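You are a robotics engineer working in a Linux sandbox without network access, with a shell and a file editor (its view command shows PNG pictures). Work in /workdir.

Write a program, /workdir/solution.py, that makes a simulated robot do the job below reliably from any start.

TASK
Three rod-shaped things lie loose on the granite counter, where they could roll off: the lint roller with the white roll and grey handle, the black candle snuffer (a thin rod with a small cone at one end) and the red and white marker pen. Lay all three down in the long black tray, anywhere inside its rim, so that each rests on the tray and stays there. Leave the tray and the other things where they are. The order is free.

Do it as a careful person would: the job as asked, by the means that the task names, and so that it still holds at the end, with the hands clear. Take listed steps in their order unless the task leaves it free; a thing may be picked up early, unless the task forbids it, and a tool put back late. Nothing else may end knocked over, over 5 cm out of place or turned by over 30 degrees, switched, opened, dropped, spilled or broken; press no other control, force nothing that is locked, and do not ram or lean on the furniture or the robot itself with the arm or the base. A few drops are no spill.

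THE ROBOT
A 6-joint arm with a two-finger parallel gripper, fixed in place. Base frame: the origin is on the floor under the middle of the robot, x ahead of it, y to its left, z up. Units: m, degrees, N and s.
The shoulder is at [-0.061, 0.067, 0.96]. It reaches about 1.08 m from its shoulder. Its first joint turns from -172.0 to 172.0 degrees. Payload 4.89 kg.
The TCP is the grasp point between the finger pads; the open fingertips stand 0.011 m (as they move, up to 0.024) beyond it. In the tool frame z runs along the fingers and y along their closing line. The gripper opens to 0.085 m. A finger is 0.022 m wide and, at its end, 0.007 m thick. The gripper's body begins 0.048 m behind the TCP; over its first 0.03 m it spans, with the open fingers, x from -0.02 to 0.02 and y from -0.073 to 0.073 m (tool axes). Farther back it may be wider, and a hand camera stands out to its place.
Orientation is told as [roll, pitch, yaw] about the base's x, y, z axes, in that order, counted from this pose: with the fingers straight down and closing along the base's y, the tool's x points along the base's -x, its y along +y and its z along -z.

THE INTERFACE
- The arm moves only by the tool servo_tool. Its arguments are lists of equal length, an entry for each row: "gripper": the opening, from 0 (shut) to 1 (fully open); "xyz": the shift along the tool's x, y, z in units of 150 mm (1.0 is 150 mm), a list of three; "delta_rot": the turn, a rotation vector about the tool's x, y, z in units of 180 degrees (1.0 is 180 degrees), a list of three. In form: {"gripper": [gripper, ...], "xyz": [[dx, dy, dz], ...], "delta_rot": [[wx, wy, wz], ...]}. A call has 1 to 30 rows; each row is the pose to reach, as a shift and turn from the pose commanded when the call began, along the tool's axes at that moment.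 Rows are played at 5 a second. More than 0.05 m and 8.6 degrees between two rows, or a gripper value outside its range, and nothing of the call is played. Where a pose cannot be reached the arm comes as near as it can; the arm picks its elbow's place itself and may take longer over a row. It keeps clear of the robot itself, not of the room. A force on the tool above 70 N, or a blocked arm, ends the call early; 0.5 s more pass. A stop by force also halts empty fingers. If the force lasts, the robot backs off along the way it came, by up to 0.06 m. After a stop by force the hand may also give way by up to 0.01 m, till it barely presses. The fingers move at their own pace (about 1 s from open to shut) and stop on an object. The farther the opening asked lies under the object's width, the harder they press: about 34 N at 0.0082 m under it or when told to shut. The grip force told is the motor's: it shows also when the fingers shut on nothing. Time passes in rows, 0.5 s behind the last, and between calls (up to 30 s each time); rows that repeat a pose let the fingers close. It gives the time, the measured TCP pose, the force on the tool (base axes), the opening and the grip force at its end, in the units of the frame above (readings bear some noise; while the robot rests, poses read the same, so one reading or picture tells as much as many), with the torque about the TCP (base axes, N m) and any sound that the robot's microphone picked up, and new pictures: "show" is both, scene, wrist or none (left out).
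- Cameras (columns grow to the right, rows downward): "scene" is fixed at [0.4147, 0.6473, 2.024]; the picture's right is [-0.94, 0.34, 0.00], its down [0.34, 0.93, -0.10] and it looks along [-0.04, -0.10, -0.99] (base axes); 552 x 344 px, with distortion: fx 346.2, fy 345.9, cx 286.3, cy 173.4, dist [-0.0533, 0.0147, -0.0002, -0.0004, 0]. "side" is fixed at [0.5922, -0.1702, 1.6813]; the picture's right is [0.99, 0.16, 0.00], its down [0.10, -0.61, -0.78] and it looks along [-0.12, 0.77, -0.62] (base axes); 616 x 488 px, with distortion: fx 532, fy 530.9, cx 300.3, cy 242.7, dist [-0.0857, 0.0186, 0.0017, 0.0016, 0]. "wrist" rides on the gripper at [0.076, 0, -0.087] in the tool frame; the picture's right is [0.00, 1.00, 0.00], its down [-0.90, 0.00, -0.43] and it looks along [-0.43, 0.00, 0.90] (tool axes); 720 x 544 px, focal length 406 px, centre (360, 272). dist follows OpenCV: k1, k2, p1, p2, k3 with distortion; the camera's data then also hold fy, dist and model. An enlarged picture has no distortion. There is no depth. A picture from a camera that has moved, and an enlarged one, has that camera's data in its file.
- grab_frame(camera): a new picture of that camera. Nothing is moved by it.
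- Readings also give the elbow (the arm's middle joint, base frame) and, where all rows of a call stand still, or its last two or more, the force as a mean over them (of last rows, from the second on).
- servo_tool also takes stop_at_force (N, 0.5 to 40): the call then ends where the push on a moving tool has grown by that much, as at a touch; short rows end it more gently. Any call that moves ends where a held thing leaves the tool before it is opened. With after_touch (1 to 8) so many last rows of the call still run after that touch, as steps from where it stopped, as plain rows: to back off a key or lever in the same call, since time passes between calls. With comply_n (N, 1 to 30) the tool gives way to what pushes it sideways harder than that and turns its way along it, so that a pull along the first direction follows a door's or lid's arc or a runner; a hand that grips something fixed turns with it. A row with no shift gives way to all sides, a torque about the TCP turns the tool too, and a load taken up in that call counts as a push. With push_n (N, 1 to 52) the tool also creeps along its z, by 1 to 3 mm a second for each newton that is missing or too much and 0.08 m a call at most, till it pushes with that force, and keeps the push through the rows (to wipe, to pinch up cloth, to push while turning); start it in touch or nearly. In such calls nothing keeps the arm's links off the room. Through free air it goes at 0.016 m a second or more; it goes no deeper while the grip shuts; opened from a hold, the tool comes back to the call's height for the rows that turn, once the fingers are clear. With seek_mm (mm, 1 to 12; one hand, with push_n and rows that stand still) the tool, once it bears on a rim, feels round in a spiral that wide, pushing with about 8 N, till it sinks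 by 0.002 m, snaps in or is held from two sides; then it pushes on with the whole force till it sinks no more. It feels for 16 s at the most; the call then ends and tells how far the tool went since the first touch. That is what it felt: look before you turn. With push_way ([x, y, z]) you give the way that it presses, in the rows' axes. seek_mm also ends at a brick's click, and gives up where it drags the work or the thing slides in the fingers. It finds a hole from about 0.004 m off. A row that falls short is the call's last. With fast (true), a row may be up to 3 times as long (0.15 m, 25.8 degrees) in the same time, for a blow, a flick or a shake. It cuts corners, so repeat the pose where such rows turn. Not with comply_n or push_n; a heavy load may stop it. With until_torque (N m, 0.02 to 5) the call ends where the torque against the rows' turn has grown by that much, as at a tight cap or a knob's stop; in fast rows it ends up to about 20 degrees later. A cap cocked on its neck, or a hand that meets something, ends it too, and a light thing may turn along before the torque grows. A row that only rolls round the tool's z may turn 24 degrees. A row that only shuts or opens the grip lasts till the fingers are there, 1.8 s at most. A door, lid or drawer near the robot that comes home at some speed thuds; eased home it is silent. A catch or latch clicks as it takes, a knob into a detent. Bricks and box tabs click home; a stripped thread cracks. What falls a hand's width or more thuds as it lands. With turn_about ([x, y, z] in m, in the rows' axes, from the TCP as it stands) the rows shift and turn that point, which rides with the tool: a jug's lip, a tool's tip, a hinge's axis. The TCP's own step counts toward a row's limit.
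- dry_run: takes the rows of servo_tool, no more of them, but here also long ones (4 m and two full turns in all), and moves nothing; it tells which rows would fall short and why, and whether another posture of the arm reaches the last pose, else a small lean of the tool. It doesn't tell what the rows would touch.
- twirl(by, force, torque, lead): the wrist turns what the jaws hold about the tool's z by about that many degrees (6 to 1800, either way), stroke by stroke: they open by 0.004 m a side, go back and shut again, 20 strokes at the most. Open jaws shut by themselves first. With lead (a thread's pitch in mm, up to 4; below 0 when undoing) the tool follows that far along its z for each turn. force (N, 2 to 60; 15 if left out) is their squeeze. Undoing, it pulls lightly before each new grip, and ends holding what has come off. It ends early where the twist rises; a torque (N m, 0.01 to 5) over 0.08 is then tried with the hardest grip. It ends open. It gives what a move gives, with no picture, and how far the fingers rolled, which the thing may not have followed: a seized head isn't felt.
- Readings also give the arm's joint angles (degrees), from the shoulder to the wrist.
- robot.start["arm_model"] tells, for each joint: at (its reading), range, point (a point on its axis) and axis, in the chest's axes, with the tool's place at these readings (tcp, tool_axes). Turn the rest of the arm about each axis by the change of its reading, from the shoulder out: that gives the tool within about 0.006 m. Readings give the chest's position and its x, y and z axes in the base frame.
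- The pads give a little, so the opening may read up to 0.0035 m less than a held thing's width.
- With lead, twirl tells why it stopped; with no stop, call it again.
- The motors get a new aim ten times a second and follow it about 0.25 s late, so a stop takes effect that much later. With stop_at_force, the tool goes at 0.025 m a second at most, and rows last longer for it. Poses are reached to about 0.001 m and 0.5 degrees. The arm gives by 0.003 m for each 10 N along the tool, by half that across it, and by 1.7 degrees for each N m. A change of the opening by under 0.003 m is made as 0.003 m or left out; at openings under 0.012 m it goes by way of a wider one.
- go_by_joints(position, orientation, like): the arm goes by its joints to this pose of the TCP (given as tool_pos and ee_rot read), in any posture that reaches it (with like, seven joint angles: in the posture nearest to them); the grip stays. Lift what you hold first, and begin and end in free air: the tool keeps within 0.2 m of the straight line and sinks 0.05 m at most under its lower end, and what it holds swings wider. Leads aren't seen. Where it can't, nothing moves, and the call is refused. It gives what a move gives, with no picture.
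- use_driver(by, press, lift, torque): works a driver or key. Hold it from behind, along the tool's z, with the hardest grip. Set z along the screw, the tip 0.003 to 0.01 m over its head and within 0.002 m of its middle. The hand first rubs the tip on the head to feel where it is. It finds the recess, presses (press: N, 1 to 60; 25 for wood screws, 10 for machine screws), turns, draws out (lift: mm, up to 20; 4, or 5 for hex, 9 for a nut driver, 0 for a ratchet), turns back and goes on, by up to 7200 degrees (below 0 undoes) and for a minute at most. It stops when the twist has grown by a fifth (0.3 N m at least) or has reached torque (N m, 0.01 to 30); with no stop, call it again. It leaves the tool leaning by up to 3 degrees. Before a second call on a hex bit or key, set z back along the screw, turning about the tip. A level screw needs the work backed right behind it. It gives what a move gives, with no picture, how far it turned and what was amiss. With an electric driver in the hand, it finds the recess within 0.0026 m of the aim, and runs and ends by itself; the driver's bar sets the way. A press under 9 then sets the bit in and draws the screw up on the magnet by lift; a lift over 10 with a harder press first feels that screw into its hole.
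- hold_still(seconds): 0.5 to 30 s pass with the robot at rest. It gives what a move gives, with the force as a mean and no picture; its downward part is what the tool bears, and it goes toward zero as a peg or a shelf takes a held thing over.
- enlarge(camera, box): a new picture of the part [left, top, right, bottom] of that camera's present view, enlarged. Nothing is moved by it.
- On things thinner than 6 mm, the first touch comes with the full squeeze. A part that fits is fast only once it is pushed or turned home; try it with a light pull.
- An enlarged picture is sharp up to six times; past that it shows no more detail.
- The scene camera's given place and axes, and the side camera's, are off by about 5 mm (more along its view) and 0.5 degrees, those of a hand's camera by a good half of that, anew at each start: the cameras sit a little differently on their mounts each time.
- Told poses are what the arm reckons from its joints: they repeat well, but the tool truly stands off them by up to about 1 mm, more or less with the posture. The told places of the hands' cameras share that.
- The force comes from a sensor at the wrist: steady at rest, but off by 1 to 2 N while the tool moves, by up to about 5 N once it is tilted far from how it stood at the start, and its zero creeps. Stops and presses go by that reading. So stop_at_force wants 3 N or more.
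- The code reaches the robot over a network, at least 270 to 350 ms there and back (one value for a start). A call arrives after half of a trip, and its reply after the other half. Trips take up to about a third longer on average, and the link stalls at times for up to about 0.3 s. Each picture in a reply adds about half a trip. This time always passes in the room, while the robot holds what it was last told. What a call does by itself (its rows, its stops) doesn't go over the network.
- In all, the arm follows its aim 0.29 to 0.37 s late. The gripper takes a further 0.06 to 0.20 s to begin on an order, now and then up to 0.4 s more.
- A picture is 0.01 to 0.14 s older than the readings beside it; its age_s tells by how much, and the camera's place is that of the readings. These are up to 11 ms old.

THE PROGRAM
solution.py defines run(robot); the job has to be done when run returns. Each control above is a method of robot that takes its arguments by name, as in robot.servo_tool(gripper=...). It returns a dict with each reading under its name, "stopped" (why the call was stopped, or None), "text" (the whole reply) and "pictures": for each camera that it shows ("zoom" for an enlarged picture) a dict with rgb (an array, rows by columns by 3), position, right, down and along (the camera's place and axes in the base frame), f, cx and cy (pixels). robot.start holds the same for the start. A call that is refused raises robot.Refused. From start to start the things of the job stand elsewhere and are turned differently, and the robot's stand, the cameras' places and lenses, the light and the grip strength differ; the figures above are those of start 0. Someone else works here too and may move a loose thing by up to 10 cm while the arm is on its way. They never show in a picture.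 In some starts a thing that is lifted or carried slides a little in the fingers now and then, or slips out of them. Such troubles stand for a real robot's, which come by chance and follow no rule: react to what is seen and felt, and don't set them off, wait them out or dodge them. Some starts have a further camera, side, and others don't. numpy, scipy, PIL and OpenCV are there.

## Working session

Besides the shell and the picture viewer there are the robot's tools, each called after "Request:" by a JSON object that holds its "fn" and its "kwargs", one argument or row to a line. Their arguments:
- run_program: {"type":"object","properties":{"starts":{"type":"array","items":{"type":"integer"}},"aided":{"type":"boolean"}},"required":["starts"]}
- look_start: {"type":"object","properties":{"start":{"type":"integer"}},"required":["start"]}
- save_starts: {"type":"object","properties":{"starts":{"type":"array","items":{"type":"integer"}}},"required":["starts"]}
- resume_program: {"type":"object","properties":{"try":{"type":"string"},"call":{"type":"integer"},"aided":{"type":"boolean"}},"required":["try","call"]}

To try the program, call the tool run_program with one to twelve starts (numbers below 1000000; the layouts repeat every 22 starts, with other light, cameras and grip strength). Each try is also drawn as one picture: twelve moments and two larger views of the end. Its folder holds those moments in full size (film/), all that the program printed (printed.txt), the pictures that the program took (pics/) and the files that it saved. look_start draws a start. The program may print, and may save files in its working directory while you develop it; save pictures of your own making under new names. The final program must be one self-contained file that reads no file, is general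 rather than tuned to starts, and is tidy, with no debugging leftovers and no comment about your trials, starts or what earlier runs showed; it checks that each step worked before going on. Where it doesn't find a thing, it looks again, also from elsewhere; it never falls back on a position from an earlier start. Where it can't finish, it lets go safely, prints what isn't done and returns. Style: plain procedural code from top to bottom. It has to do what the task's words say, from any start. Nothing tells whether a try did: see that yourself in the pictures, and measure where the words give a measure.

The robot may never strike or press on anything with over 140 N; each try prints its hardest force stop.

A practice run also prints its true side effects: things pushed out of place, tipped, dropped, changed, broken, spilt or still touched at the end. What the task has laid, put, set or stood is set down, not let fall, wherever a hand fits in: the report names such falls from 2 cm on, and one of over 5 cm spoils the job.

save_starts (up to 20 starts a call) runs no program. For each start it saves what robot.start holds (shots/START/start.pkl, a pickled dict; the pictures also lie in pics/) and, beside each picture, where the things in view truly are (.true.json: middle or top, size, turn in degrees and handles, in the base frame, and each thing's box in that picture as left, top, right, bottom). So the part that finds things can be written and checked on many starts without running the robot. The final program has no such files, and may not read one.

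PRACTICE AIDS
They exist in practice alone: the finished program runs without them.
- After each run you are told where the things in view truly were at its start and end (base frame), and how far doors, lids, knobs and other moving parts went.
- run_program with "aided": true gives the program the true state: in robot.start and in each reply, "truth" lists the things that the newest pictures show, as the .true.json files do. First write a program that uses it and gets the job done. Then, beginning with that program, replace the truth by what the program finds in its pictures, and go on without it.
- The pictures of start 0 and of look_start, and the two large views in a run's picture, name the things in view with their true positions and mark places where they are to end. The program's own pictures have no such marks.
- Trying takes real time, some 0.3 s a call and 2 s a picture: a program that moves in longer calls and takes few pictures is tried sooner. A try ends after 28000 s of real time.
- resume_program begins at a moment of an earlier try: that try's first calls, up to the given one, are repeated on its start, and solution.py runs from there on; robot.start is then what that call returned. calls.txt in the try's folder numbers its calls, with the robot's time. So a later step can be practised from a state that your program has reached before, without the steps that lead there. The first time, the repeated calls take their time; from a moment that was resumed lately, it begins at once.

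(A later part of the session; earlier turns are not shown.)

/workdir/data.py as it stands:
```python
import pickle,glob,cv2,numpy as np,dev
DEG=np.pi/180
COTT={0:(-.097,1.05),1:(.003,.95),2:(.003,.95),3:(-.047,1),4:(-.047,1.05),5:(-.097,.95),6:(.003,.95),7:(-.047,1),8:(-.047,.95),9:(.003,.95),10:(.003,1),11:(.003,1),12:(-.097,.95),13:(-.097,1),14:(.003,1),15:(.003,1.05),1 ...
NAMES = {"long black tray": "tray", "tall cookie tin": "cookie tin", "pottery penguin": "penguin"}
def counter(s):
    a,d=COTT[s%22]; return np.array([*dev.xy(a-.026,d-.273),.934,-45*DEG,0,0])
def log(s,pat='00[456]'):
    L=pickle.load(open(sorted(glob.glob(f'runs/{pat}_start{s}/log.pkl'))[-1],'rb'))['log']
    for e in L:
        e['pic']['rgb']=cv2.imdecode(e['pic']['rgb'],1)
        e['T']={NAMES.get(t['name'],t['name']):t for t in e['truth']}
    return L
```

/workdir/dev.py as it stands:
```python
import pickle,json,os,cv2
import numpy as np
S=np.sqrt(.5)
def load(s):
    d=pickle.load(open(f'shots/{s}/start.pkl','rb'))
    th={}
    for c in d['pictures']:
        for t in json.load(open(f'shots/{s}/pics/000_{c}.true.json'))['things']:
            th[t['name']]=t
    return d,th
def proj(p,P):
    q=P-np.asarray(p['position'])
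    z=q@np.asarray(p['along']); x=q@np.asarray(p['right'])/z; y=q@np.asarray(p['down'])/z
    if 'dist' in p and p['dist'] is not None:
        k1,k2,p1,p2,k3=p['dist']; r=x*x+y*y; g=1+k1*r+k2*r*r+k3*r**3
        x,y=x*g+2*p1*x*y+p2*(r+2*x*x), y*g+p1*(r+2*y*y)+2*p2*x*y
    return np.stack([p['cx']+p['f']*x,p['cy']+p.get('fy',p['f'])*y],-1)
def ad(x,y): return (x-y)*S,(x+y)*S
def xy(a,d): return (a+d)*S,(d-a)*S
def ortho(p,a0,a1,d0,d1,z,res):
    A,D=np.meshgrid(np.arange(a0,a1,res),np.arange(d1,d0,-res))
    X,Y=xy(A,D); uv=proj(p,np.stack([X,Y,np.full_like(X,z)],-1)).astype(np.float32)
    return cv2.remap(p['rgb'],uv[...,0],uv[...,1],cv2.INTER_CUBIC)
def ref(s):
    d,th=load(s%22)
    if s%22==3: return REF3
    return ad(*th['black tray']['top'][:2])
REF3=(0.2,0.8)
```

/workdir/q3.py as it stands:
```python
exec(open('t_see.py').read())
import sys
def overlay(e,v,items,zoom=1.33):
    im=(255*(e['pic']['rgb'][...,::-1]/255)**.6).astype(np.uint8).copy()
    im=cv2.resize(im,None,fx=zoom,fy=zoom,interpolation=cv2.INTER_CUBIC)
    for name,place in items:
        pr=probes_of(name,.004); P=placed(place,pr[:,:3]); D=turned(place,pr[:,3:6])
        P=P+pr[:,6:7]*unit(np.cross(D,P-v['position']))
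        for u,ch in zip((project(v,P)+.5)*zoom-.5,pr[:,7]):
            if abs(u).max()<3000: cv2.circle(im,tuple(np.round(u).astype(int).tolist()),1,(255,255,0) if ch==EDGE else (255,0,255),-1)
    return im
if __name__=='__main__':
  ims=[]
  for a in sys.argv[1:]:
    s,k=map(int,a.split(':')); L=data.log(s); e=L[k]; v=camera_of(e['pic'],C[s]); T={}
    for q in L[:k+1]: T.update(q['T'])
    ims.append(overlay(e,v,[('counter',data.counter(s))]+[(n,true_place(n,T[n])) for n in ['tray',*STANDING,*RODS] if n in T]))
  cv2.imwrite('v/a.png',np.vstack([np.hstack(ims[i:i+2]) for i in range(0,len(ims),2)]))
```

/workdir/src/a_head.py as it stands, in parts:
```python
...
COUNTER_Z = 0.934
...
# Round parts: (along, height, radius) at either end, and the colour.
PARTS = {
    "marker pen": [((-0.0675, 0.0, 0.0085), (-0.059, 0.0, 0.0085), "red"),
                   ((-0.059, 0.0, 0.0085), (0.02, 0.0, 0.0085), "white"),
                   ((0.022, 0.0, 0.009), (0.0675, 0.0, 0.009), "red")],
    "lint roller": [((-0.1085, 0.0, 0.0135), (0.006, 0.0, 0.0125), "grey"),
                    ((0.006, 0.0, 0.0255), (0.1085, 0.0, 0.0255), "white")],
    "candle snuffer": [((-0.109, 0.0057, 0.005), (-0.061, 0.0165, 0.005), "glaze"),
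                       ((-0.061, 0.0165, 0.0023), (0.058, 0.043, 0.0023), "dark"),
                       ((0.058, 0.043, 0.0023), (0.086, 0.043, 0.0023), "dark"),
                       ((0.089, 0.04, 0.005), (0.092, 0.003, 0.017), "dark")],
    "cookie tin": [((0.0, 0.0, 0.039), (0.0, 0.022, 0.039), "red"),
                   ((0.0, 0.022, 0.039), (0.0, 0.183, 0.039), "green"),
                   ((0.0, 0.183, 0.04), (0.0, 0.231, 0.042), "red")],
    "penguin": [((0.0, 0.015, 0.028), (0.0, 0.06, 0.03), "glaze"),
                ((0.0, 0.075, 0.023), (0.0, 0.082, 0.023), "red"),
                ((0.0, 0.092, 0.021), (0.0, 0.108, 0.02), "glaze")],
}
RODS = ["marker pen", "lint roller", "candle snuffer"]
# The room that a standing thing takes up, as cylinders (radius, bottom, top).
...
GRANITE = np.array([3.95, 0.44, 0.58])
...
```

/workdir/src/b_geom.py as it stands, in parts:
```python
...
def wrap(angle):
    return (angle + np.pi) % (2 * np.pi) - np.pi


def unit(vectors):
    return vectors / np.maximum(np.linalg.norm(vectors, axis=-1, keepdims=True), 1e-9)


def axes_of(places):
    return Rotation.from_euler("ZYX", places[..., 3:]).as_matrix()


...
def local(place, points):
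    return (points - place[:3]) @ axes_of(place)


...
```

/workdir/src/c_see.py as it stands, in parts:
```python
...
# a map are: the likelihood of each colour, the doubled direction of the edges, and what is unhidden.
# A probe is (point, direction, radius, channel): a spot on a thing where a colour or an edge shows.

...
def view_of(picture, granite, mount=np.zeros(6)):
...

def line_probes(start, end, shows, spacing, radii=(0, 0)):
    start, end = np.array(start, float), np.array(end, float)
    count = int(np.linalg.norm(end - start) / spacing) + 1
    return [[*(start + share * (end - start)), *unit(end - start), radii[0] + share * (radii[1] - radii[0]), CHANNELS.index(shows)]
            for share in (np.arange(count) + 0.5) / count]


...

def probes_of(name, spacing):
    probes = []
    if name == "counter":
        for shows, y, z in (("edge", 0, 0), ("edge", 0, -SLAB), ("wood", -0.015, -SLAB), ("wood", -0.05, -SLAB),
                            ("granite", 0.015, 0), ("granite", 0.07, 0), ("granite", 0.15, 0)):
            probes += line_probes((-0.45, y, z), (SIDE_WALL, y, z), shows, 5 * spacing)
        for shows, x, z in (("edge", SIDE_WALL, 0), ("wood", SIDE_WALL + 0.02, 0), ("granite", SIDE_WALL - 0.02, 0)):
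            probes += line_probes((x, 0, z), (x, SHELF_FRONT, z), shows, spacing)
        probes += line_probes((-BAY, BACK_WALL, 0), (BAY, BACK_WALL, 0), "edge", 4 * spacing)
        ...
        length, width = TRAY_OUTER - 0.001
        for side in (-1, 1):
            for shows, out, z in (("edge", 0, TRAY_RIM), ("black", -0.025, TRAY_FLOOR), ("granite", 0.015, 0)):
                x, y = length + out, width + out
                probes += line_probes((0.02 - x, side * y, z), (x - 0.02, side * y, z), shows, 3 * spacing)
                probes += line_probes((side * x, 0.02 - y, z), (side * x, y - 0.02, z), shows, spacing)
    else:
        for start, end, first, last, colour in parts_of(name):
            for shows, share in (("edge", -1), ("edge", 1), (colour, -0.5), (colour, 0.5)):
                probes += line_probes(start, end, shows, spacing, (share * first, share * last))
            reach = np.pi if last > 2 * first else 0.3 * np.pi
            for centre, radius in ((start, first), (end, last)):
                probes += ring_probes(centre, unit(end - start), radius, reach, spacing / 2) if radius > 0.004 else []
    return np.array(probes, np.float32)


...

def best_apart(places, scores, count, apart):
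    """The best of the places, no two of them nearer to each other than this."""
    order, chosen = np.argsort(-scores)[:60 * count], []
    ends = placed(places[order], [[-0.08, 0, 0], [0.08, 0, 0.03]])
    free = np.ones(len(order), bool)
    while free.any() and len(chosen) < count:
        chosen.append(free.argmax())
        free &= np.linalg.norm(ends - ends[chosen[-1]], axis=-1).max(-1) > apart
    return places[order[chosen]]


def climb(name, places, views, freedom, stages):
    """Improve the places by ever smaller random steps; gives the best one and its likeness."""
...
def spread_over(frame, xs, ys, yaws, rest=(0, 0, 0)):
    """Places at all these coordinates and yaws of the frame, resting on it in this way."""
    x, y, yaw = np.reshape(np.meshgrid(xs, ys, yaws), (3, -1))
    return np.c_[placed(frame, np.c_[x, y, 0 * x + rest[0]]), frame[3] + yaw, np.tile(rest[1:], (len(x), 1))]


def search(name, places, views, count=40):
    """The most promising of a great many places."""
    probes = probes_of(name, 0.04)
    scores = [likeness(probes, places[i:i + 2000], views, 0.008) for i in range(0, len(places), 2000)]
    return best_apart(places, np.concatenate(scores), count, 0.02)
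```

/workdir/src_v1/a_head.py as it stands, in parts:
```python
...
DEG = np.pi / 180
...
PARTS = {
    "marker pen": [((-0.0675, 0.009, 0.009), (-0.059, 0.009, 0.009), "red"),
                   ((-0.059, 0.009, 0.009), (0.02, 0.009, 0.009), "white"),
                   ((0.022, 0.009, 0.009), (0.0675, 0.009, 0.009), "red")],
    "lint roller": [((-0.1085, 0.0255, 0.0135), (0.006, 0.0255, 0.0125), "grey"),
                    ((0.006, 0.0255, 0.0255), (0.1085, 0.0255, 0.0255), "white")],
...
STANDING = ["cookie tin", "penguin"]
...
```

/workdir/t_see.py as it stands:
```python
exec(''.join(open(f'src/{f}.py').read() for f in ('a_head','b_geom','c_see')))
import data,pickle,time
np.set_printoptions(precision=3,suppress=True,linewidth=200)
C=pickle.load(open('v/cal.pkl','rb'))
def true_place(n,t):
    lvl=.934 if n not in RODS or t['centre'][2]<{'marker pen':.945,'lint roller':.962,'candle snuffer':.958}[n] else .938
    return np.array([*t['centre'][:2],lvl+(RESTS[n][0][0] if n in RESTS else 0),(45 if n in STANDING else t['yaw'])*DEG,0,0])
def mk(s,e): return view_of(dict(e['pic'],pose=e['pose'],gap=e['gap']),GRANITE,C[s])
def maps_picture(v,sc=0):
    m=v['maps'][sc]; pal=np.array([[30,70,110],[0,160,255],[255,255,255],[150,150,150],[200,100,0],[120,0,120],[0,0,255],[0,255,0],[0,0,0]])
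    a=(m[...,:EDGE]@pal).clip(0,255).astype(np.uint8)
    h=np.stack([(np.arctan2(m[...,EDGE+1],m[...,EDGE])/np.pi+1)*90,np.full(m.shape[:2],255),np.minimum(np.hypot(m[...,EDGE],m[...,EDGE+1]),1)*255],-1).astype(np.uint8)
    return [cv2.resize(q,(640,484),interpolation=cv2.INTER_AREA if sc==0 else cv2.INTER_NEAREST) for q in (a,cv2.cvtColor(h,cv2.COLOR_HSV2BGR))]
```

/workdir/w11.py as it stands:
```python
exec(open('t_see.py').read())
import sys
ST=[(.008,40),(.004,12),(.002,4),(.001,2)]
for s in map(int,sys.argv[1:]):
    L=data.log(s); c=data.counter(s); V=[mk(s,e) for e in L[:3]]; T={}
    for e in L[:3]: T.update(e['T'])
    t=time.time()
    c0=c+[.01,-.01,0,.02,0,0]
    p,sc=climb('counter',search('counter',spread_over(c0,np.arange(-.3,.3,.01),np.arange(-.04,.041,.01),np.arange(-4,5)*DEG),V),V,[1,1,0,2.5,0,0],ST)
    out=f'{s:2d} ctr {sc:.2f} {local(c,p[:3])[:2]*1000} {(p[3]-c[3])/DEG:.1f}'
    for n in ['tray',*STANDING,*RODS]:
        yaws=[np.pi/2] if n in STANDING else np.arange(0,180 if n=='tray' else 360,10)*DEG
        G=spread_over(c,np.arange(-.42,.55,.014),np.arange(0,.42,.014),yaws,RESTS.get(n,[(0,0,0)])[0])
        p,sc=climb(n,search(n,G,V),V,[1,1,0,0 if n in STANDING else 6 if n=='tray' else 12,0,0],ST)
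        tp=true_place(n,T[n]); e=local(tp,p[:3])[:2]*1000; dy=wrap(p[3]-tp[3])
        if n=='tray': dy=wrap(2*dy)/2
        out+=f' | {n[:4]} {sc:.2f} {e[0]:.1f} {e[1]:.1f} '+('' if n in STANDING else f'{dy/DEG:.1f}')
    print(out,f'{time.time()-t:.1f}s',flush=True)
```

View /workdir/v/a.png

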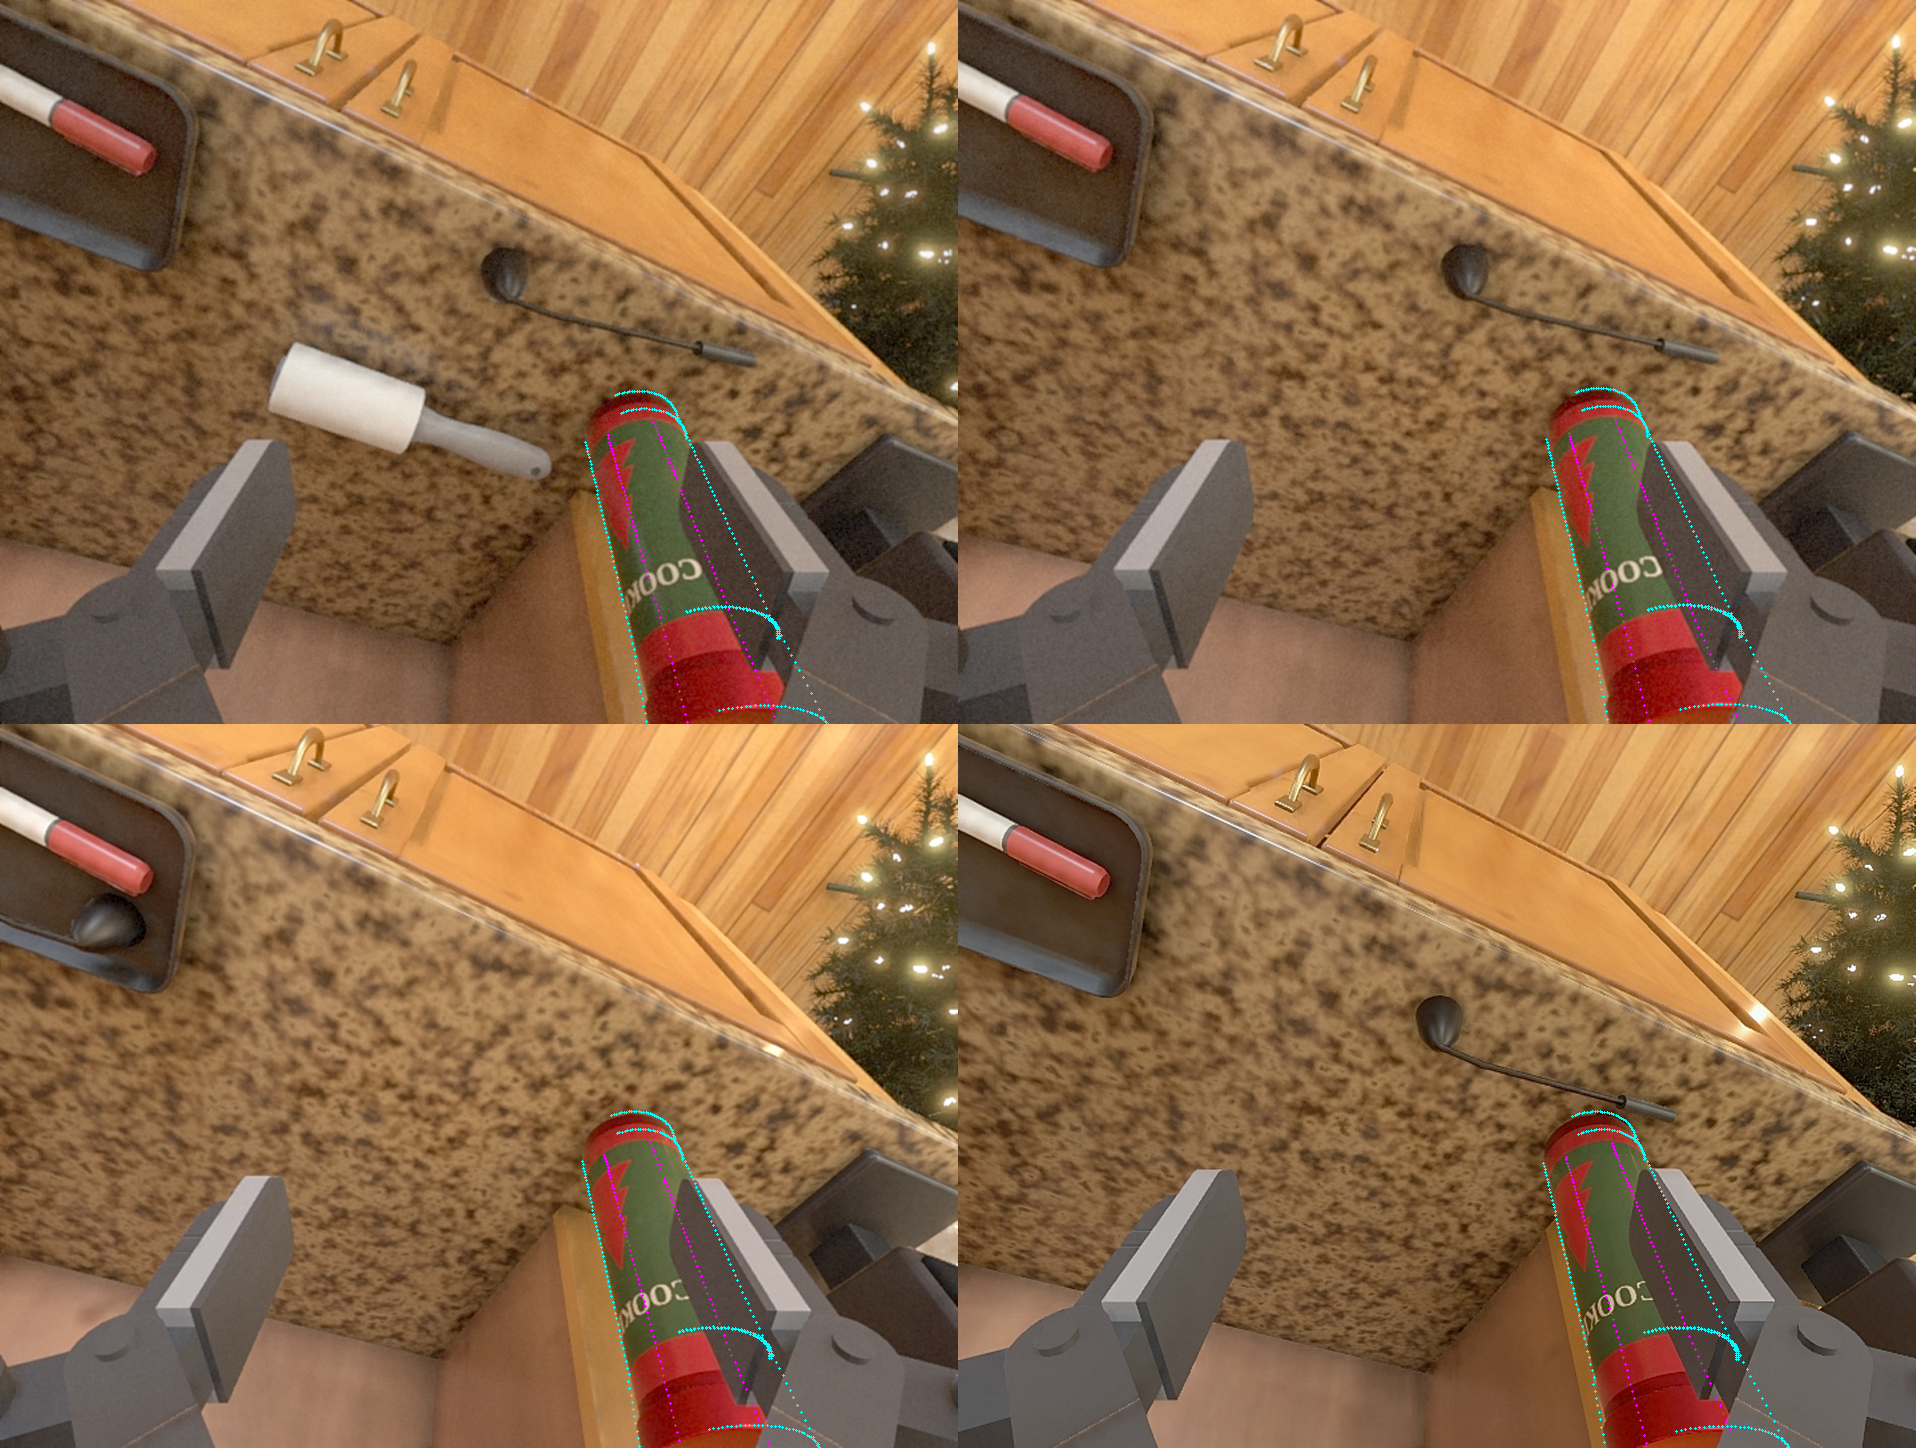

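```bash
cd /workdir && export OMP_NUM_THREADS=1 OPENBLAS_NUM_THREADS=1 && python - <<'E'
s=open('src/c_see.py').read()
a=s.index('def line_probes'); b=s.index('def probes_of')
s=s[:a]+'''def line_probes(start, end, shows, spacing, radii=(0, 0), angle=0):
    """Probes along a line, or along a round part at this angle from the side that faces the camera."""
    start, end = np.array(start, float), np.array(end, float)
    count = int(np.linalg.norm(end - start) / spacing) + 1
    shares = (np.arange(count) + 0.5) / count
    return [[*(start + share * (end - start)), *unit(end - start), radius, angle, 0, CHANNELS.index(shows)]
            for share, radius in zip(shares, np.interp(shares, (0, 1), radii))]


def ring_probes(centre, axis, radius, spacing):
    """Probes round the end of a round part, on the side that faces the camera."""
    count = int(2.4 * radius / spacing) + 1
    return [[*centre, *axis, radius, angle, 1, EDGE] for angle in 1.2 * ((2 * np.arange(count) + 1) / count - 1)]


'''+s[b:]
a=s.index('            for shows, share in (("edge", -1)'); b=s.index('def best_apart')
s=s[:a]+'''            for shows, angle in (("edge", -85), ("edge", 85), (colour, -30), (colour, 30)):
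                probes += line_probes(start, end, shows, spacing, (first, last), angle * DEG)
            for centre, radius in ((start, first), (end, last)):
                probes += ring_probes(centre, unit(end - start), radius, spacing / 2) if radius > 0.004 else []
    return np.array(probes, np.float32)


def cross(a, b):
    return np.array([a[1] * b[2] - a[2] * b[1], a[2] * b[0] - a[0] * b[2], a[0] * b[1] - a[1] * b[0]])


def likeness(probes, places, views, blur):
    """How well the probes match the views at each of the places: about 0 by chance and 1 at best."""
    radius, angle, ring, channel = probes[:, 6:].T
    sin, cos, edge = np.sin(angle), np.cos(angle), channel == EDGE
    axes = axes_of(places).astype(np.float32)
    found, seen = np.zeros((2, len(places), len(probes)), np.float32)
    for view in views:
        turn = (np.float32(view["axes"].T) @ axes).swapaxes(0, 1)
        origin = np.float32((places[:, :3] - view["position"]) @ view["axes"])
        point, axis = turn @ probes[:, :3].T + origin.T[..., None], turn @ probes[:, 3:6].T
        side = cross(axis, point)
        side /= np.sqrt((side * side).sum(0) + 1e-12)
        front = cross(axis, side)
        point += radius * sin * side + radius * cos * front
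        u, v, _ = cross((1 - ring) * axis + ring * cos * side - ring * sin * front, point)
        pixel = np.linalg.norm(origin, axis=1).mean() / view["f"]
        scale = int(np.clip(round(np.log2(blur / pixel)), 0, len(view["maps"]) - 1))
        maps, centre = view["maps"][scale], np.float32(view["centre"] / 2 ** scale + 0.5)
        zoom = np.float32(view["f"] / 2 ** scale) / np.maximum(point[2], 0.001)
        column, row = (np.clip(point[i] * zoom + centre[i], 0, maps.shape[1 - i] - 1).astype(np.int32) for i in (0, 1))
        at, maps = (row * maps.shape[1] + column) * maps.shape[2], maps.ravel()
        value = maps[at + channel.astype(np.int32)]
        along = (value * (v * v - u * u) - maps[at + EDGE + 1] * 2 * u * v) / (u * u + v * v + 1e-12)
        found += np.where(edge, np.minimum(along, 1), value)
        seen += maps[at + EDGE + 2]
    return sum(found[:, kind].sum(1) / (seen[:, kind].sum(1) + 0.3 * kind.sum()) for kind in (edge, ~edge))


'''+s[b:]
s=s.replace("for i in range(0, len(places), 2000)","for i in range(0, len(places), 500)").replace("places[i:i + 2000]","places[i:i + 500]")
s=s.replace("# A probe is (point, direction, radius, channel): a spot on a thing where a colour or an edge shows.","# A probe is a spot on a thing where a colour or an edge shows: (point, axis, radius, angle round the\n# axis, whether the edge runs round the axis rather than along it, channel).")
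open('src/c_see.py','w').write(s)
s=open('q3.py').read()
s=s.replace("P=P+pr[:,6:7]*unit(np.cross(D,P-v['position']))","sd=unit(np.cross(D,P-v['position'])); P=P+pr[:,6:7]*(np.sin(pr[:,7:8])*sd+np.cos(pr[:,7:8])*np.cross(D,sd))").replace("pr[:,7]):","pr[:,9]):")
open('q3.py','w').write(s)
E
cat > q5.py <<'E'
exec(open('t_see.py').read())
import sys,copy
# tune part sizes at true places
name=sys.argv[1]; D=[]
for s in range(0,22,3):
    L=data.log(s)
    for e in L:
        if e['tag'].split()[0] in('survey','hover') and name in e['T'] and (name in STANDING or e['T'][name]['foot_top_z'][0]<.936):
            p=true_place(name,e['T'][name]); v=mk(s,e); v['maps']=v['maps'][:2]
            if likeness(probes_of(name,.006),p[None],[v],.001)[0]>.35 and len(D)<26: D.append((p,v))
print(len(D))
def sc():
    pr=probes_of(name,.005); return np.mean([likeness(pr,p[None],[v],.001)[0] for p,v in D])
P=[[list(a),list(b),c] for a,b,c in PARTS[name]]; PARTS[name]=P
print(sc())
for i,part in enumerate(P):
  for j in (0,1):
    for k in ((1,2) if name in STANDING else (0,1,2) if name=='candle snuffer' else (0,2)):
        x0=part[j][k]; out=[]
        ds=np.arange(-6,7)*(.001 if name in STANDING or k!=2 else .0005)
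        for d in ds:
            part[j][k]=x0+d; out.append(sc())
        part[j][k]=x0; print(i,j,k,x0,'best',round(x0+ds[np.argmax(out)],4),(1000*(np.array(out)-out[6])).round().astype(int))
E
python q5.py "cookie tin" > /tmp/a.txt & python q5.py penguin > /tmp/b.txt; wait; cat /tmp/a.txt /tmp/b.txt;  python q5.py "lint roller" > /tmp/a.txt & python q5.py "candle snuffer" > /tmp/b.txt; wait; cat /tmp/a.txt /tmp/b.txt; python q5.py "marker pen"
```

```text
16
0.4826155607973971
0 0 1 0.0 best 0.003 [-25 -18 -13 -17 -14 -10   0  22  37  53  47  33  20]
0 0 2 0.039 best 0.037 [ 14  24  42  68  70  34   0 -15 -24 -31 -41 -52 -61]
0 1 1 0.022 best 0.016 [37 19  4 -3 -7  0  0  0 -1 -1  8  7  8]
0 1 2 0.039 best 0.045 [ 7  3  1 -2 -3 -2  0  0 -3 -4  3 11 13]
1 0 1 0.022 best 0.016 [40 22  7  3  0 -1  0  1  2  4  3  7  9]
1 0 2 0.039 best 0.033 [ 21  13  10  14  19  12   0 -14 -27 -34 -32 -28 -29]
1 1 1 0.183 best 0.185 [ -7  -6  -7  -6  -7  -6   0  12  14   1  -7  -9 -11]
1 1 2 0.039 best 0.037 [ -8  -3   5  16  26  18   0 -18 -30 -35 -41 -45 -50]
2 0 1 0.183 best 0.185 [-8 -7 -6 -4 -4 -3  0  9 20 18 10  4  2]
2 0 2 0.04 best 0.037 [ 9 15 24 27 19  7  0 -3 -5 -6 -7 -8 -9]
2 1 1 0.231 best 0.232 [-8 -8 -7 -9 -8 -6  0  7 -3 -6 -6 -7 -8]
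2 1 2 0.042 best 0.04 [ -3  -3  -1   5   9   7   0  -4  -8 -10 -11 -13 -13]
5
0.3794941361919864
0 0 1 0.015 best 0.019 [18 17 14 12  3  2  0  3  8 16 21 17 19]
0 0 2 0.028 best 0.025 [ 10  11  12  14  12   5   0   3   8   3 -15 -35 -54]
0 1 1 0.06 best 0.066 [-9 -5 -5 -3 -1 -1  0  0 -1 -1 -2  0  4]
0 1 2 0.03 best 0.027 [  2   7  10  13  10   7   0  -7 -16 -26 -27 -33 -33]
1 0 1 0.075 best 0.081 [-12 -11 -11  -8  -1   0   0   0   0  15  24  36  58]
1 0 2 0.023 best 0.017 [ 41  37  30  19   9   5   0  -2  -3  -6 -11 -13 -12]
1 1 1 0.082 best 0.085 [-42 -43 -39 -33 -35 -20   0  15  29  31  27  21  22]
1 1 2 0.023 best 0.02 [ 11  14  16  17  15  14   0 -30 -52 -63 -62 -57 -57]
2 0 1 0.092 best 0.093 [-32 -34 -38 -40 -34 -19   0  11   9   2   0   1  -8]
2 0 2 0.021 best 0.02 [-10 -12 -12  -5   8  12   0 -24 -43 -46 -46 -50 -50]
2 1 1 0.108 best 0.107 [-49 -43 -28 -10   1   5   0 -10 -23 -36 -36 -36 -29]
2 1 2 0.02 best 0.02 [-45 -54 -59 -47 -34 -14   0  -1  -9 -25 -51 -74 -92]
26
0.6779291360394096
0 0 0 -0.1085 best -0.1035 [-16 -14 -13 -11  -9  -5   0   4   8  10  12  13  12]
0 0 2 0.0135 best 0.0145 [ -9  -8  -6  -6  -5  -4   0   1   2  -1  -2  -8 -13]
0 1 0 0.006 best 0.006 [ -8  -5  -6  -5  -4  -1   0  -1   0  -1  -3  -7 -12]
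0 1 2 0.0125 best 0.0125 [-32 -24 -17  -9  -4  -1   0   0  -3  -7 -11 -13 -16]
1 0 0 0.006 best 0.008 [-44 -42 -40 -35 -30 -19   0  21  32  24   4 -10 -22]
1 0 2 0.0255 best 0.0265 [-34 -28 -22 -17 -13  -6   0   1   2   2  -3  -9 -18]
1 1 0 0.1085 best 0.1085 [-95 -94 -90 -81 -59 -28   0  -9 -38 -54 -64 -69 -73]
1 1 2 0.0255 best 0.0265 [-106  -96  -83  -63  -43  -21    0   11   20   15    3  -14  -34]
26
0.8709115961323529
0 0 0 -0.109 best -0.108 [-22 -15 -12  -9  -8  -7   0   3   3   1  -2   0   1]
0 0 1 0.0057 best 0.0047 [ -6  -6  -4   1   1   2   0  -2  -2  -5  -7  -9 -11]
0 0 2 0.005 best 0.004 [  3   3   4   4   6   0   0  -3  -6 -13 -16 -23 -28]
0 1 0 -0.061 best -0.057 [ 5  3 -1  0  0 -1  0 -3  0  5 10  6 -5]
0 1 1 0.0165 best 0.0105 [  3   3   3   3   2   2   0  -1  -2  -3 -10 -10 -11]
0 1 2 0.005 best 0.004 [ 15  14  15  17  19   0   0  -6 -10 -21 -25 -33 -36]
1 0 0 -0.061 best -0.055 [-11  -9  -8  -6  -7  -4   0   3   4   7   8  11  16]
1 0 1 0.0165 best 0.0125 [ 19  23  24  23  17   8   0  -8 -16 -23 -29 -35 -40]
1 0 2 0.0023 best -0.0007 [  68   62   55   45   33   18    0  -18  -33  -51  -83  -97 -113]
1 1 0 0.058 best 0.064 [-23 -18 -15 -12  -6  -3   0   6  10  12  18  22  24]
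1 1 1 0.043 best 0.041 [  0   9  17  21  22  15   0 -13 -28 -37 -46 -53 -64]
1 1 2 0.0023 best -0.0007 [  71   66   58   47   35   22    0  -21  -43  -67 -109 -126 -145]
2 0 0 0.058 best 0.055 [ 4  4  4  6  0  1  0  0  0 -5 -5 -6 -5]
2 0 1 0.043 best 0.04 [ -1   4   5   5   5   3   0  -4  -8 -11 -14 -15 -18]
2 0 2 0.0023 best -0.0007 [ 16  15  12  10   7   4   0  -5 -11 -17 -48 -53 -61]
2 1 0 0.086 best 0.089 [-4 -4 -4 -4  1  0  0  0 -1  4  3  1  1]
2 1 1 0.043 best 0.04 [  6   8  10  10   8   4   0  -4  -7 -11 -14 -19 -22]
2 1 2 0.0023 best -0.0007 [ 20  18  16  12  10   4   0  -5 -12 -18 -48 -52 -59]
3 0 0 0.089 best 0.092 [-22 -14 -16 -12  -8  -5   0   4   5   7   6   6   4]
3 0 1 0.04 best 0.046 [2 1 1 0 2 0 0 1 1 3 4 5 7]
3 0 2 0.005 best 0.002 [ 25  25  24  24  24   0   0  -5  -5  -8  -8 -12 -10]
3 1 0 0.092 best 0.093 [-73 -64 -55 -46 -32 -16   0   5  -6 -19 -33 -42 -50]
3 1 1 0.003 best 0.002 [-26 -17  -9  -1   3   4   0  -8 -20 -31 -42 -51 -55]
3 1 2 0.017 best 0.0175 [-63 -59 -52 -39 -25 -12   0   2  -4 -18 -32 -45 -57]
26
0.8391308108274658
0 0 0 -0.0675 best -0.0675 [-33 -35 -34 -29 -19  -6   0  -6 -21 -35 -36 -33 -19]
0 0 2 0.0085 best 0.0085 [-13 -11  -8  -6  -2   0   0  -1  -2  -5  -9 -14 -21]
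0 1 0 -0.059 best -0.06 [-14 -20 -18   0  17  18   0 -18 -31 -36 -40 -44 -48]
0 1 2 0.0085 best 0.007 [  0   1   2   4   3   2   0  -1  -5  -7 -11 -16 -22]
1 0 0 -0.059 best -0.06 [-39 -40 -36 -20   2   8   0 -12 -18 -22 -24 -21 -22]
1 0 2 0.0085 best 0.008 [-35 -25 -16  -6  -1   2   0  -3  -6  -6 -12 -18 -29]
1 1 0 0.02 best 0.019 [-20 -18 -16  -2  13  15   0 -23 -40 -47 -54 -59 -61]
1 1 2 0.0085 best 0.008 [-43 -32 -20 -11  -2   1   0  -3  -6 -12 -14 -22 -33]
2 0 0 0.022 best 0.019 [-12   6  21  29  24  10   0 -14 -17 -17 -17 -17 -26]
2 0 2 0.009 best 0.01 [-17 -15 -13 -10  -6  -6   0   1   2   1   0  -6 -12]
2 1 0 0.0675 best 0.0675 [-24  -7  -1  -1  -3  -5   0  -5 -12 -19 -29 -32 -37]
2 1 2 0.009 best 0.009 [ -9  -6  -4  -3  -2  -1   0  -2  -4  -9 -14 -21 -28]
```

```bash
cd /workdir && export OMP_NUM_THREADS=1 OPENBLAS_NUM_THREADS=1 && python - <<'E'
s=open('src/a_head.py').read()
a=s.index('PARTS = {'); b=s.index('RODS = [')
s=s[:a]+'''PARTS = {
    "marker pen": [((-0.0675, 0.0, 0.0085), (-0.06, 0.0, 0.0085), "red"),
                   ((-0.06, 0.0, 0.0085), (0.019, 0.0, 0.0085), "white"),
                   ((0.019, 0.0, 0.009), (0.0675, 0.0, 0.009), "red")],
    "lint roller": [((-0.107, 0.0, 0.0135), (0.008, 0.0, 0.0125), "grey"),
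                    ((0.008, 0.0, 0.0255), (0.1085, 0.0, 0.0255), "white")],
    "candle snuffer": [((-0.109, 0.005, 0.0045), (-0.058, 0.015, 0.0045), "glaze"),
                       ((-0.058, 0.015, 0.0023), (0.062, 0.042, 0.0023), "dark"),
                       ((0.062, 0.042, 0.0023), (0.088, 0.042, 0.0023), "dark"),
                       ((0.09, 0.041, 0.004), (0.0925, 0.002, 0.017), "dark")],
    "cookie tin": [((0.0, 0.003, 0.037), (0.0, 0.014, 0.037), "red"),
                   ((0.0, 0.014, 0.037), (0.0, 0.185, 0.037), "green"),
                   ((0.0, 0.185, 0.037), (0.0, 0.231, 0.039), "red")],
    "penguin": [((0.0, 0.019, 0.026), (0.0, 0.066, 0.027), "glaze"),
                ((0.0, 0.08, 0.02), (0.0, 0.086, 0.02), "red"),
                ((0.0, 0.093, 0.02), (0.0, 0.107, 0.02), "glaze")],
}
'''+s[b:]
open('src/a_head.py','w').write(s)
E
(python w11.py 0 1 2 3 4 5 6 7 8 9 10 > /tmp/a.txt & python w11.py 11 12 13 14 15 16 17 18 19 20 21 > /tmp/b.txt; wait; cat /tmp/a.txt /tmp/b.txt)
cat > q6.py <<'E'
exec(open('t_see.py').read())
import dev
for s in range(40):
    d,th=dev.load(s); c=data.counter(s); t=time.time()
    V=[view_of(d['pictures']['scene'],GRANITE)]
    G=np.vstack([spread_over(np.array([0,0,COUNTER_Z,yaw,0,0]),np.arange(-.5,.5,.04),np.arange(.4,1.0,.025),[0]) for yaw in np.arange(0,360,3)*DEG])
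    c0=search('counter',G,V)
    p,sc=climb('counter',c0,V,[1,1,0,2.5,0,0],[(.016,40),(.008,12),(.004,4)])
    print(s,len(G),f'{sc:.2f}',local(c,p[:3])[:2]*1000,round(wrap(p[3]-c[3])/DEG,1),f'{time.time()-t:.1f}s')
E
python q6.py
```

```text
 0 ctr 0.95 [-0.618 -0.239] -0.1 | tray 1.06 1.7 1.2 0.2 | cook 0.96 -1.2 -2.1  | peng 0.57 0.2 -2.6  | mark 1.36 -0.4 1.3 -0.1 | lint 1.10 0.4 -0.6 -0.0 | cand 1.20 -0.5 0.4 -0.4 2.3s
 1 ctr 0.89 [ 1.607 -0.377] -0.1 | tray 1.06 0.5 -0.2 -0.1 | cook 0.94 -1.4 -2.7  | peng 0.54 -0.3 -3.7  | mark 1.39 -0.3 0.3 0.4 | lint 1.01 -0.6 1.1 -0.3 | cand 1.27 0.7 0.5 -0.3 2.2s
 2 ctr 0.91 [0.509 0.112] 0.1 | tray 1.05 0.9 1.0 -0.1 | cook 0.97 -0.6 -1.2  | peng 0.58 -0.7 -2.0  | mark 1.35 0.4 1.3 -0.2 | lint 1.13 -0.4 -0.2 -0.1 | cand 1.28 0.2 -0.2 -0.0 2.1s
 3 ctr 0.91 [-0.163 -0.345] 0.1 | tray 1.09 0.2 -0.4 0.7 | cook 0.76 -2.5 0.0  | peng 0.53 -0.3 0.6  | mark 1.12 0.3 -0.3 0.5 | lint 0.68 -1.6 -2.2 -0.2 | cand 1.25 1.6 0.1 0.1 1.9s
 4 ctr 0.90 [ 2.191 -0.085] 0.0 | tray 1.04 1.5 1.5 -0.1 | cook 0.89 -0.9 -1.9  | peng 0.52 0.1 -1.0  | mark 1.31 -0.5 1.7 0.5 | lint 1.08 0.7 -1.4 -0.0 | cand 1.17 -0.0 0.5 0.3 1.9s
 5 ctr 0.98 [0.322 0.117] 0.1 | tray 0.99 -0.7 0.9 0.1 | cook 0.94 -0.5 -2.1  | peng 0.60 0.0 -3.6  | mark 1.35 -0.2 1.6 -0.6 | lint 0.82 -1.5 -0.1 0.7 | cand 1.27 0.5 0.3 -0.3 1.6s
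 6 ctr 0.95 [ 0.983 -0.73 ] -0.0 | tray 1.04 2.4 0.5 -0.1 | cook 0.93 -1.3 -2.0  | peng 0.55 -0.8 -2.2  | mark 1.32 -0.6 1.3 -0.1 | lint 0.90 -1.1 -0.3 -0.1 | cand 1.25 0.7 -0.1 -0.2 1.7s
 7 ctr 0.91 [-1.704 -0.59 ] -0.1 | tray 1.02 1.2 1.4 0.2 | cook 0.90 -1.6 -0.7  | peng 0.56 -1.3 -1.2  | mark 1.42 0.9 1.8 -0.2 | lint 1.04 0.9 1.0 -0.7 | cand 1.29 -0.4 -0.0 -0.5 1.9s
 8 ctr 0.88 [1.621 0.192] -0.1 | tray 1.05 3.3 1.6 0.2 | cook 0.90 -1.5 -2.9  | peng 0.54 -0.4 -3.0  | mark 1.37 2.0 0.7 0.8 | lint 1.03 -0.7 2.1 0.1 | cand 1.29 1.6 0.4 -0.1 1.9s
 9 ctr 0.94 [-0.157  0.301] -0.0 | tray 1.03 -1.4 1.2 0.1 | cook 0.91 -0.8 -1.4  | peng 0.55 -1.0 0.4  | mark 1.28 -0.7 1.5 0.6 | lint 0.92 1.8 0.1 0.4 | cand 1.29 0.1 0.2 -0.3 2.2s
10 ctr 0.93 [ 1.067 -0.876] -0.1 | tray 1.06 -0.1 0.6 -0.0 | cook 0.89 -1.8 -3.5  | peng 0.52 -1.4 -3.7  | mark 1.36 0.5 0.5 0.6 | lint 1.04 -0.3 1.9 -0.7 | cand 1.20 0.1 -0.4 -0.4 2.2s
11 ctr 0.89 [ 0.231 -0.089] -0.0 | tray 1.06 2.2 1.6 0.0 | cook 1.01 -1.2 -1.4  | peng 0.53 -0.9 -0.7  | mark 1.42 -0.3 2.0 -0.1 | lint 0.68 -0.9 -0.1 0.5 | cand 1.32 -0.0 -0.2 0.3 2.3s
12 ctr 0.91 [0.061 0.589] -0.0 | tray 1.05 1.7 1.5 -0.1 | cook 0.94 0.1 -1.4  | peng 0.57 0.6 -2.7  | mark 1.27 0.7 1.8 0.4 | lint 1.07 0.3 0.2 -0.1 | cand 1.29 -1.3 0.9 -0.6 2.2s
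13 ctr 0.87 [ 1.286 -0.842] -0.1 | tray 1.01 0.3 0.1 -0.1 | cook 0.90 -2.9 -2.6  | peng 0.52 -1.5 -0.1  | mark 1.18 -1.0 1.1 0.3 | lint 1.08 0.5 -2.1 -0.6 | cand 1.23 0.5 -0.2 -0.5 2.1s
14 ctr 0.93 [-1.268 -0.096] -0.0 | tray 1.02 1.4 2.4 0.1 | cook 0.96 -1.3 -1.5  | peng 0.55 0.4 -2.8  | mark 1.29 -0.3 1.7 0.2 | lint 1.12 -0.2 -0.5 -0.3 | cand 1.33 0.4 0.5 -0.5 1.9s
15 ctr 0.92 [-0.873 -0.334] -0.0 | tray 1.03 1.9 1.6 0.0 | cook 0.92 -0.8 -1.1  | peng 0.52 -0.4 -2.0  | mark 1.25 -0.1 1.0 0.2 | lint 1.04 0.4 -0.5 0.0 | cand 1.20 -0.0 0.2 -0.3 1.9s
16 ctr 0.97 [ 0.135 -0.291] -0.0 | tray 1.02 1.0 0.9 -0.2 | cook 0.95 -1.0 -1.0  | peng 0.60 0.0 -1.5  | mark 1.34 -0.9 1.9 0.5 | lint 1.15 -0.7 -0.6 -0.2 | cand 1.31 -0.1 -0.2 -0.3 1.6s
17 ctr 0.91 [-0.835 -0.739] 0.1 | tray 1.00 1.3 0.6 0.0 | cook 0.91 -1.7 -1.5  | peng 0.58 -0.5 -2.0  | mark 1.35 1.0 2.0 0.0 | lint 1.14 1.6 1.3 0.4 | cand 1.21 -1.0 -0.7 0.4 1.7s
18 ctr 0.87 [ 0.807 -1.129] 0.0 | tray 1.02 0.6 0.5 -0.1 | cook 0.91 -1.4 -1.2  | peng 0.56 -0.4 -2.5  | mark 1.17 -1.0 2.0 0.2 | lint 0.85 0.0 -0.2 -0.5 | cand 1.22 0.0 -1.7 0.4 2.0s
19 ctr 0.91 [-0.371 -0.838] -0.1 | tray 1.01 1.7 -0.3 0.1 | cook 0.90 -2.5 -1.2  | peng 0.53 -0.1 -1.9  | mark 1.20 -1.0 2.4 -0.0 | lint 1.07 0.0 -2.1 -0.0 | cand 1.18 -1.3 -1.2 0.3 2.0s
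20 ctr 0.92 [ 1.226 -0.067] -0.0 | tray 1.05 2.0 1.2 0.1 | cook 0.93 -1.3 -1.8  | peng 0.59 0.2 -2.5  | mark 1.40 0.5 1.7 0.0 | lint 1.12 -0.2 -0.5 0.0 | cand 1.24 -0.5 0.4 -0.1 2.4s
21 ctr 0.92 [-0.87   0.152] -0.1 | tray 1.06 2.2 1.0 -0.1 | cook 0.96 -1.2 -1.9  | peng 0.58 -0.5 -2.5  | mark 1.45 0.6 0.9 -0.3 | lint 1.17 0.6 -0.2 -0.1 | cand 1.30 0.6 0.6 -0.4 2.4s
0 72000 0.95 [-1.151 10.268] -0.1 0.5s
1 72000 0.89 [ 5.379 15.746] -0.2 0.5s
2 72000 0.86 [-4.743 12.091] 1.0 0.5s
3 72000 0.78 [10.176 18.194] -0.1 0.5s
4 72000 0.93 [ 0.816 -3.787] 0.1 0.5s
5 72000 0.82 [ 5.325 11.89 ] -0.4 0.6s
6 72000 0.68 [0.699 3.519] 0.1 0.6s
7 72000 0.84 [-5.491 -5.061] 0.1 0.6s
8 72000 0.90 [-2.503 10.339] 0.9 0.5s
9 72000 0.91 [-0.327  1.916] 0.1 0.5s
10 72000 0.75 [10.628  7.834] -1.0 0.6s
11 72000 0.87 [12.689 -2.734] 0.1 0.5s
12 72000 0.74 [-4.326  2.862] 0.6 0.4s
13 72000 0.96 [ 5.382 -2.752] -0.2 0.5s
14 72000 0.71 [ 1.166 -1.261] 0.3 0.5s
15 72000 0.86 [-7.644 -4.82 ] -0.5 0.5s
16 72000 1.01 [4.825 6.071] -0.0 0.4s
17 72000 0.70 [ 3.828 -4.513] 1.1 0.5s
18 72000 0.81 [-15.733  13.841] 0.0 0.5s
19 72000 0.84 [3.133 2.033] 1.7 0.5s
20 72000 0.78 [14.548  2.992] 0.5 0.5s
21 72000 0.91 [13.575 -1.475] 0.9 0.5s
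22 72000 0.70 [ 2.645 -7.054] -0.1 0.5s
23 72000 0.80 [-2.004 12.551] 0.4 0.5s
24 72000 0.66 [ 2.854 10.394] -0.0 0.5s
25 72000 0.86 [-18.653  -3.166] -0.9 0.5s
26 72000 0.87 [-11.49   -9.332] -0.3 0.5s
27 72000 0.95 [ 1.185 -1.547] -0.3 0.5s
28 72000 0.86 [11.248  1.656] -0.1 0.5s
29 72000 0.76 [23.863  5.706] 0.3 0.5s
30 72000 0.76 [ 0.961 11.971] 0.2 0.4s
31 72000 0.73 [15.213  0.683] 0.4 0.4s
32 72000 0.81 [-5.49  -2.398] 1.5 0.4s
33 72000 0.72 [15.838  3.192] 0.8 0.4s
34 72000 0.74 [-4.835 -3.842] 0.4 0.4s
35 72000 0.86 [16.75  -2.758] -0.4 0.5s
36 72000 0.77 [-7.94   1.345] -0.6 0.6s
37 72000 0.79 [-1.898  1.502] -0.0 0.5s
38 72000 0.74 [10.332 10.632] -1.7 0.5s
39 72000 0.82 [10.919  3.27 ] 0.2 0.5s
```

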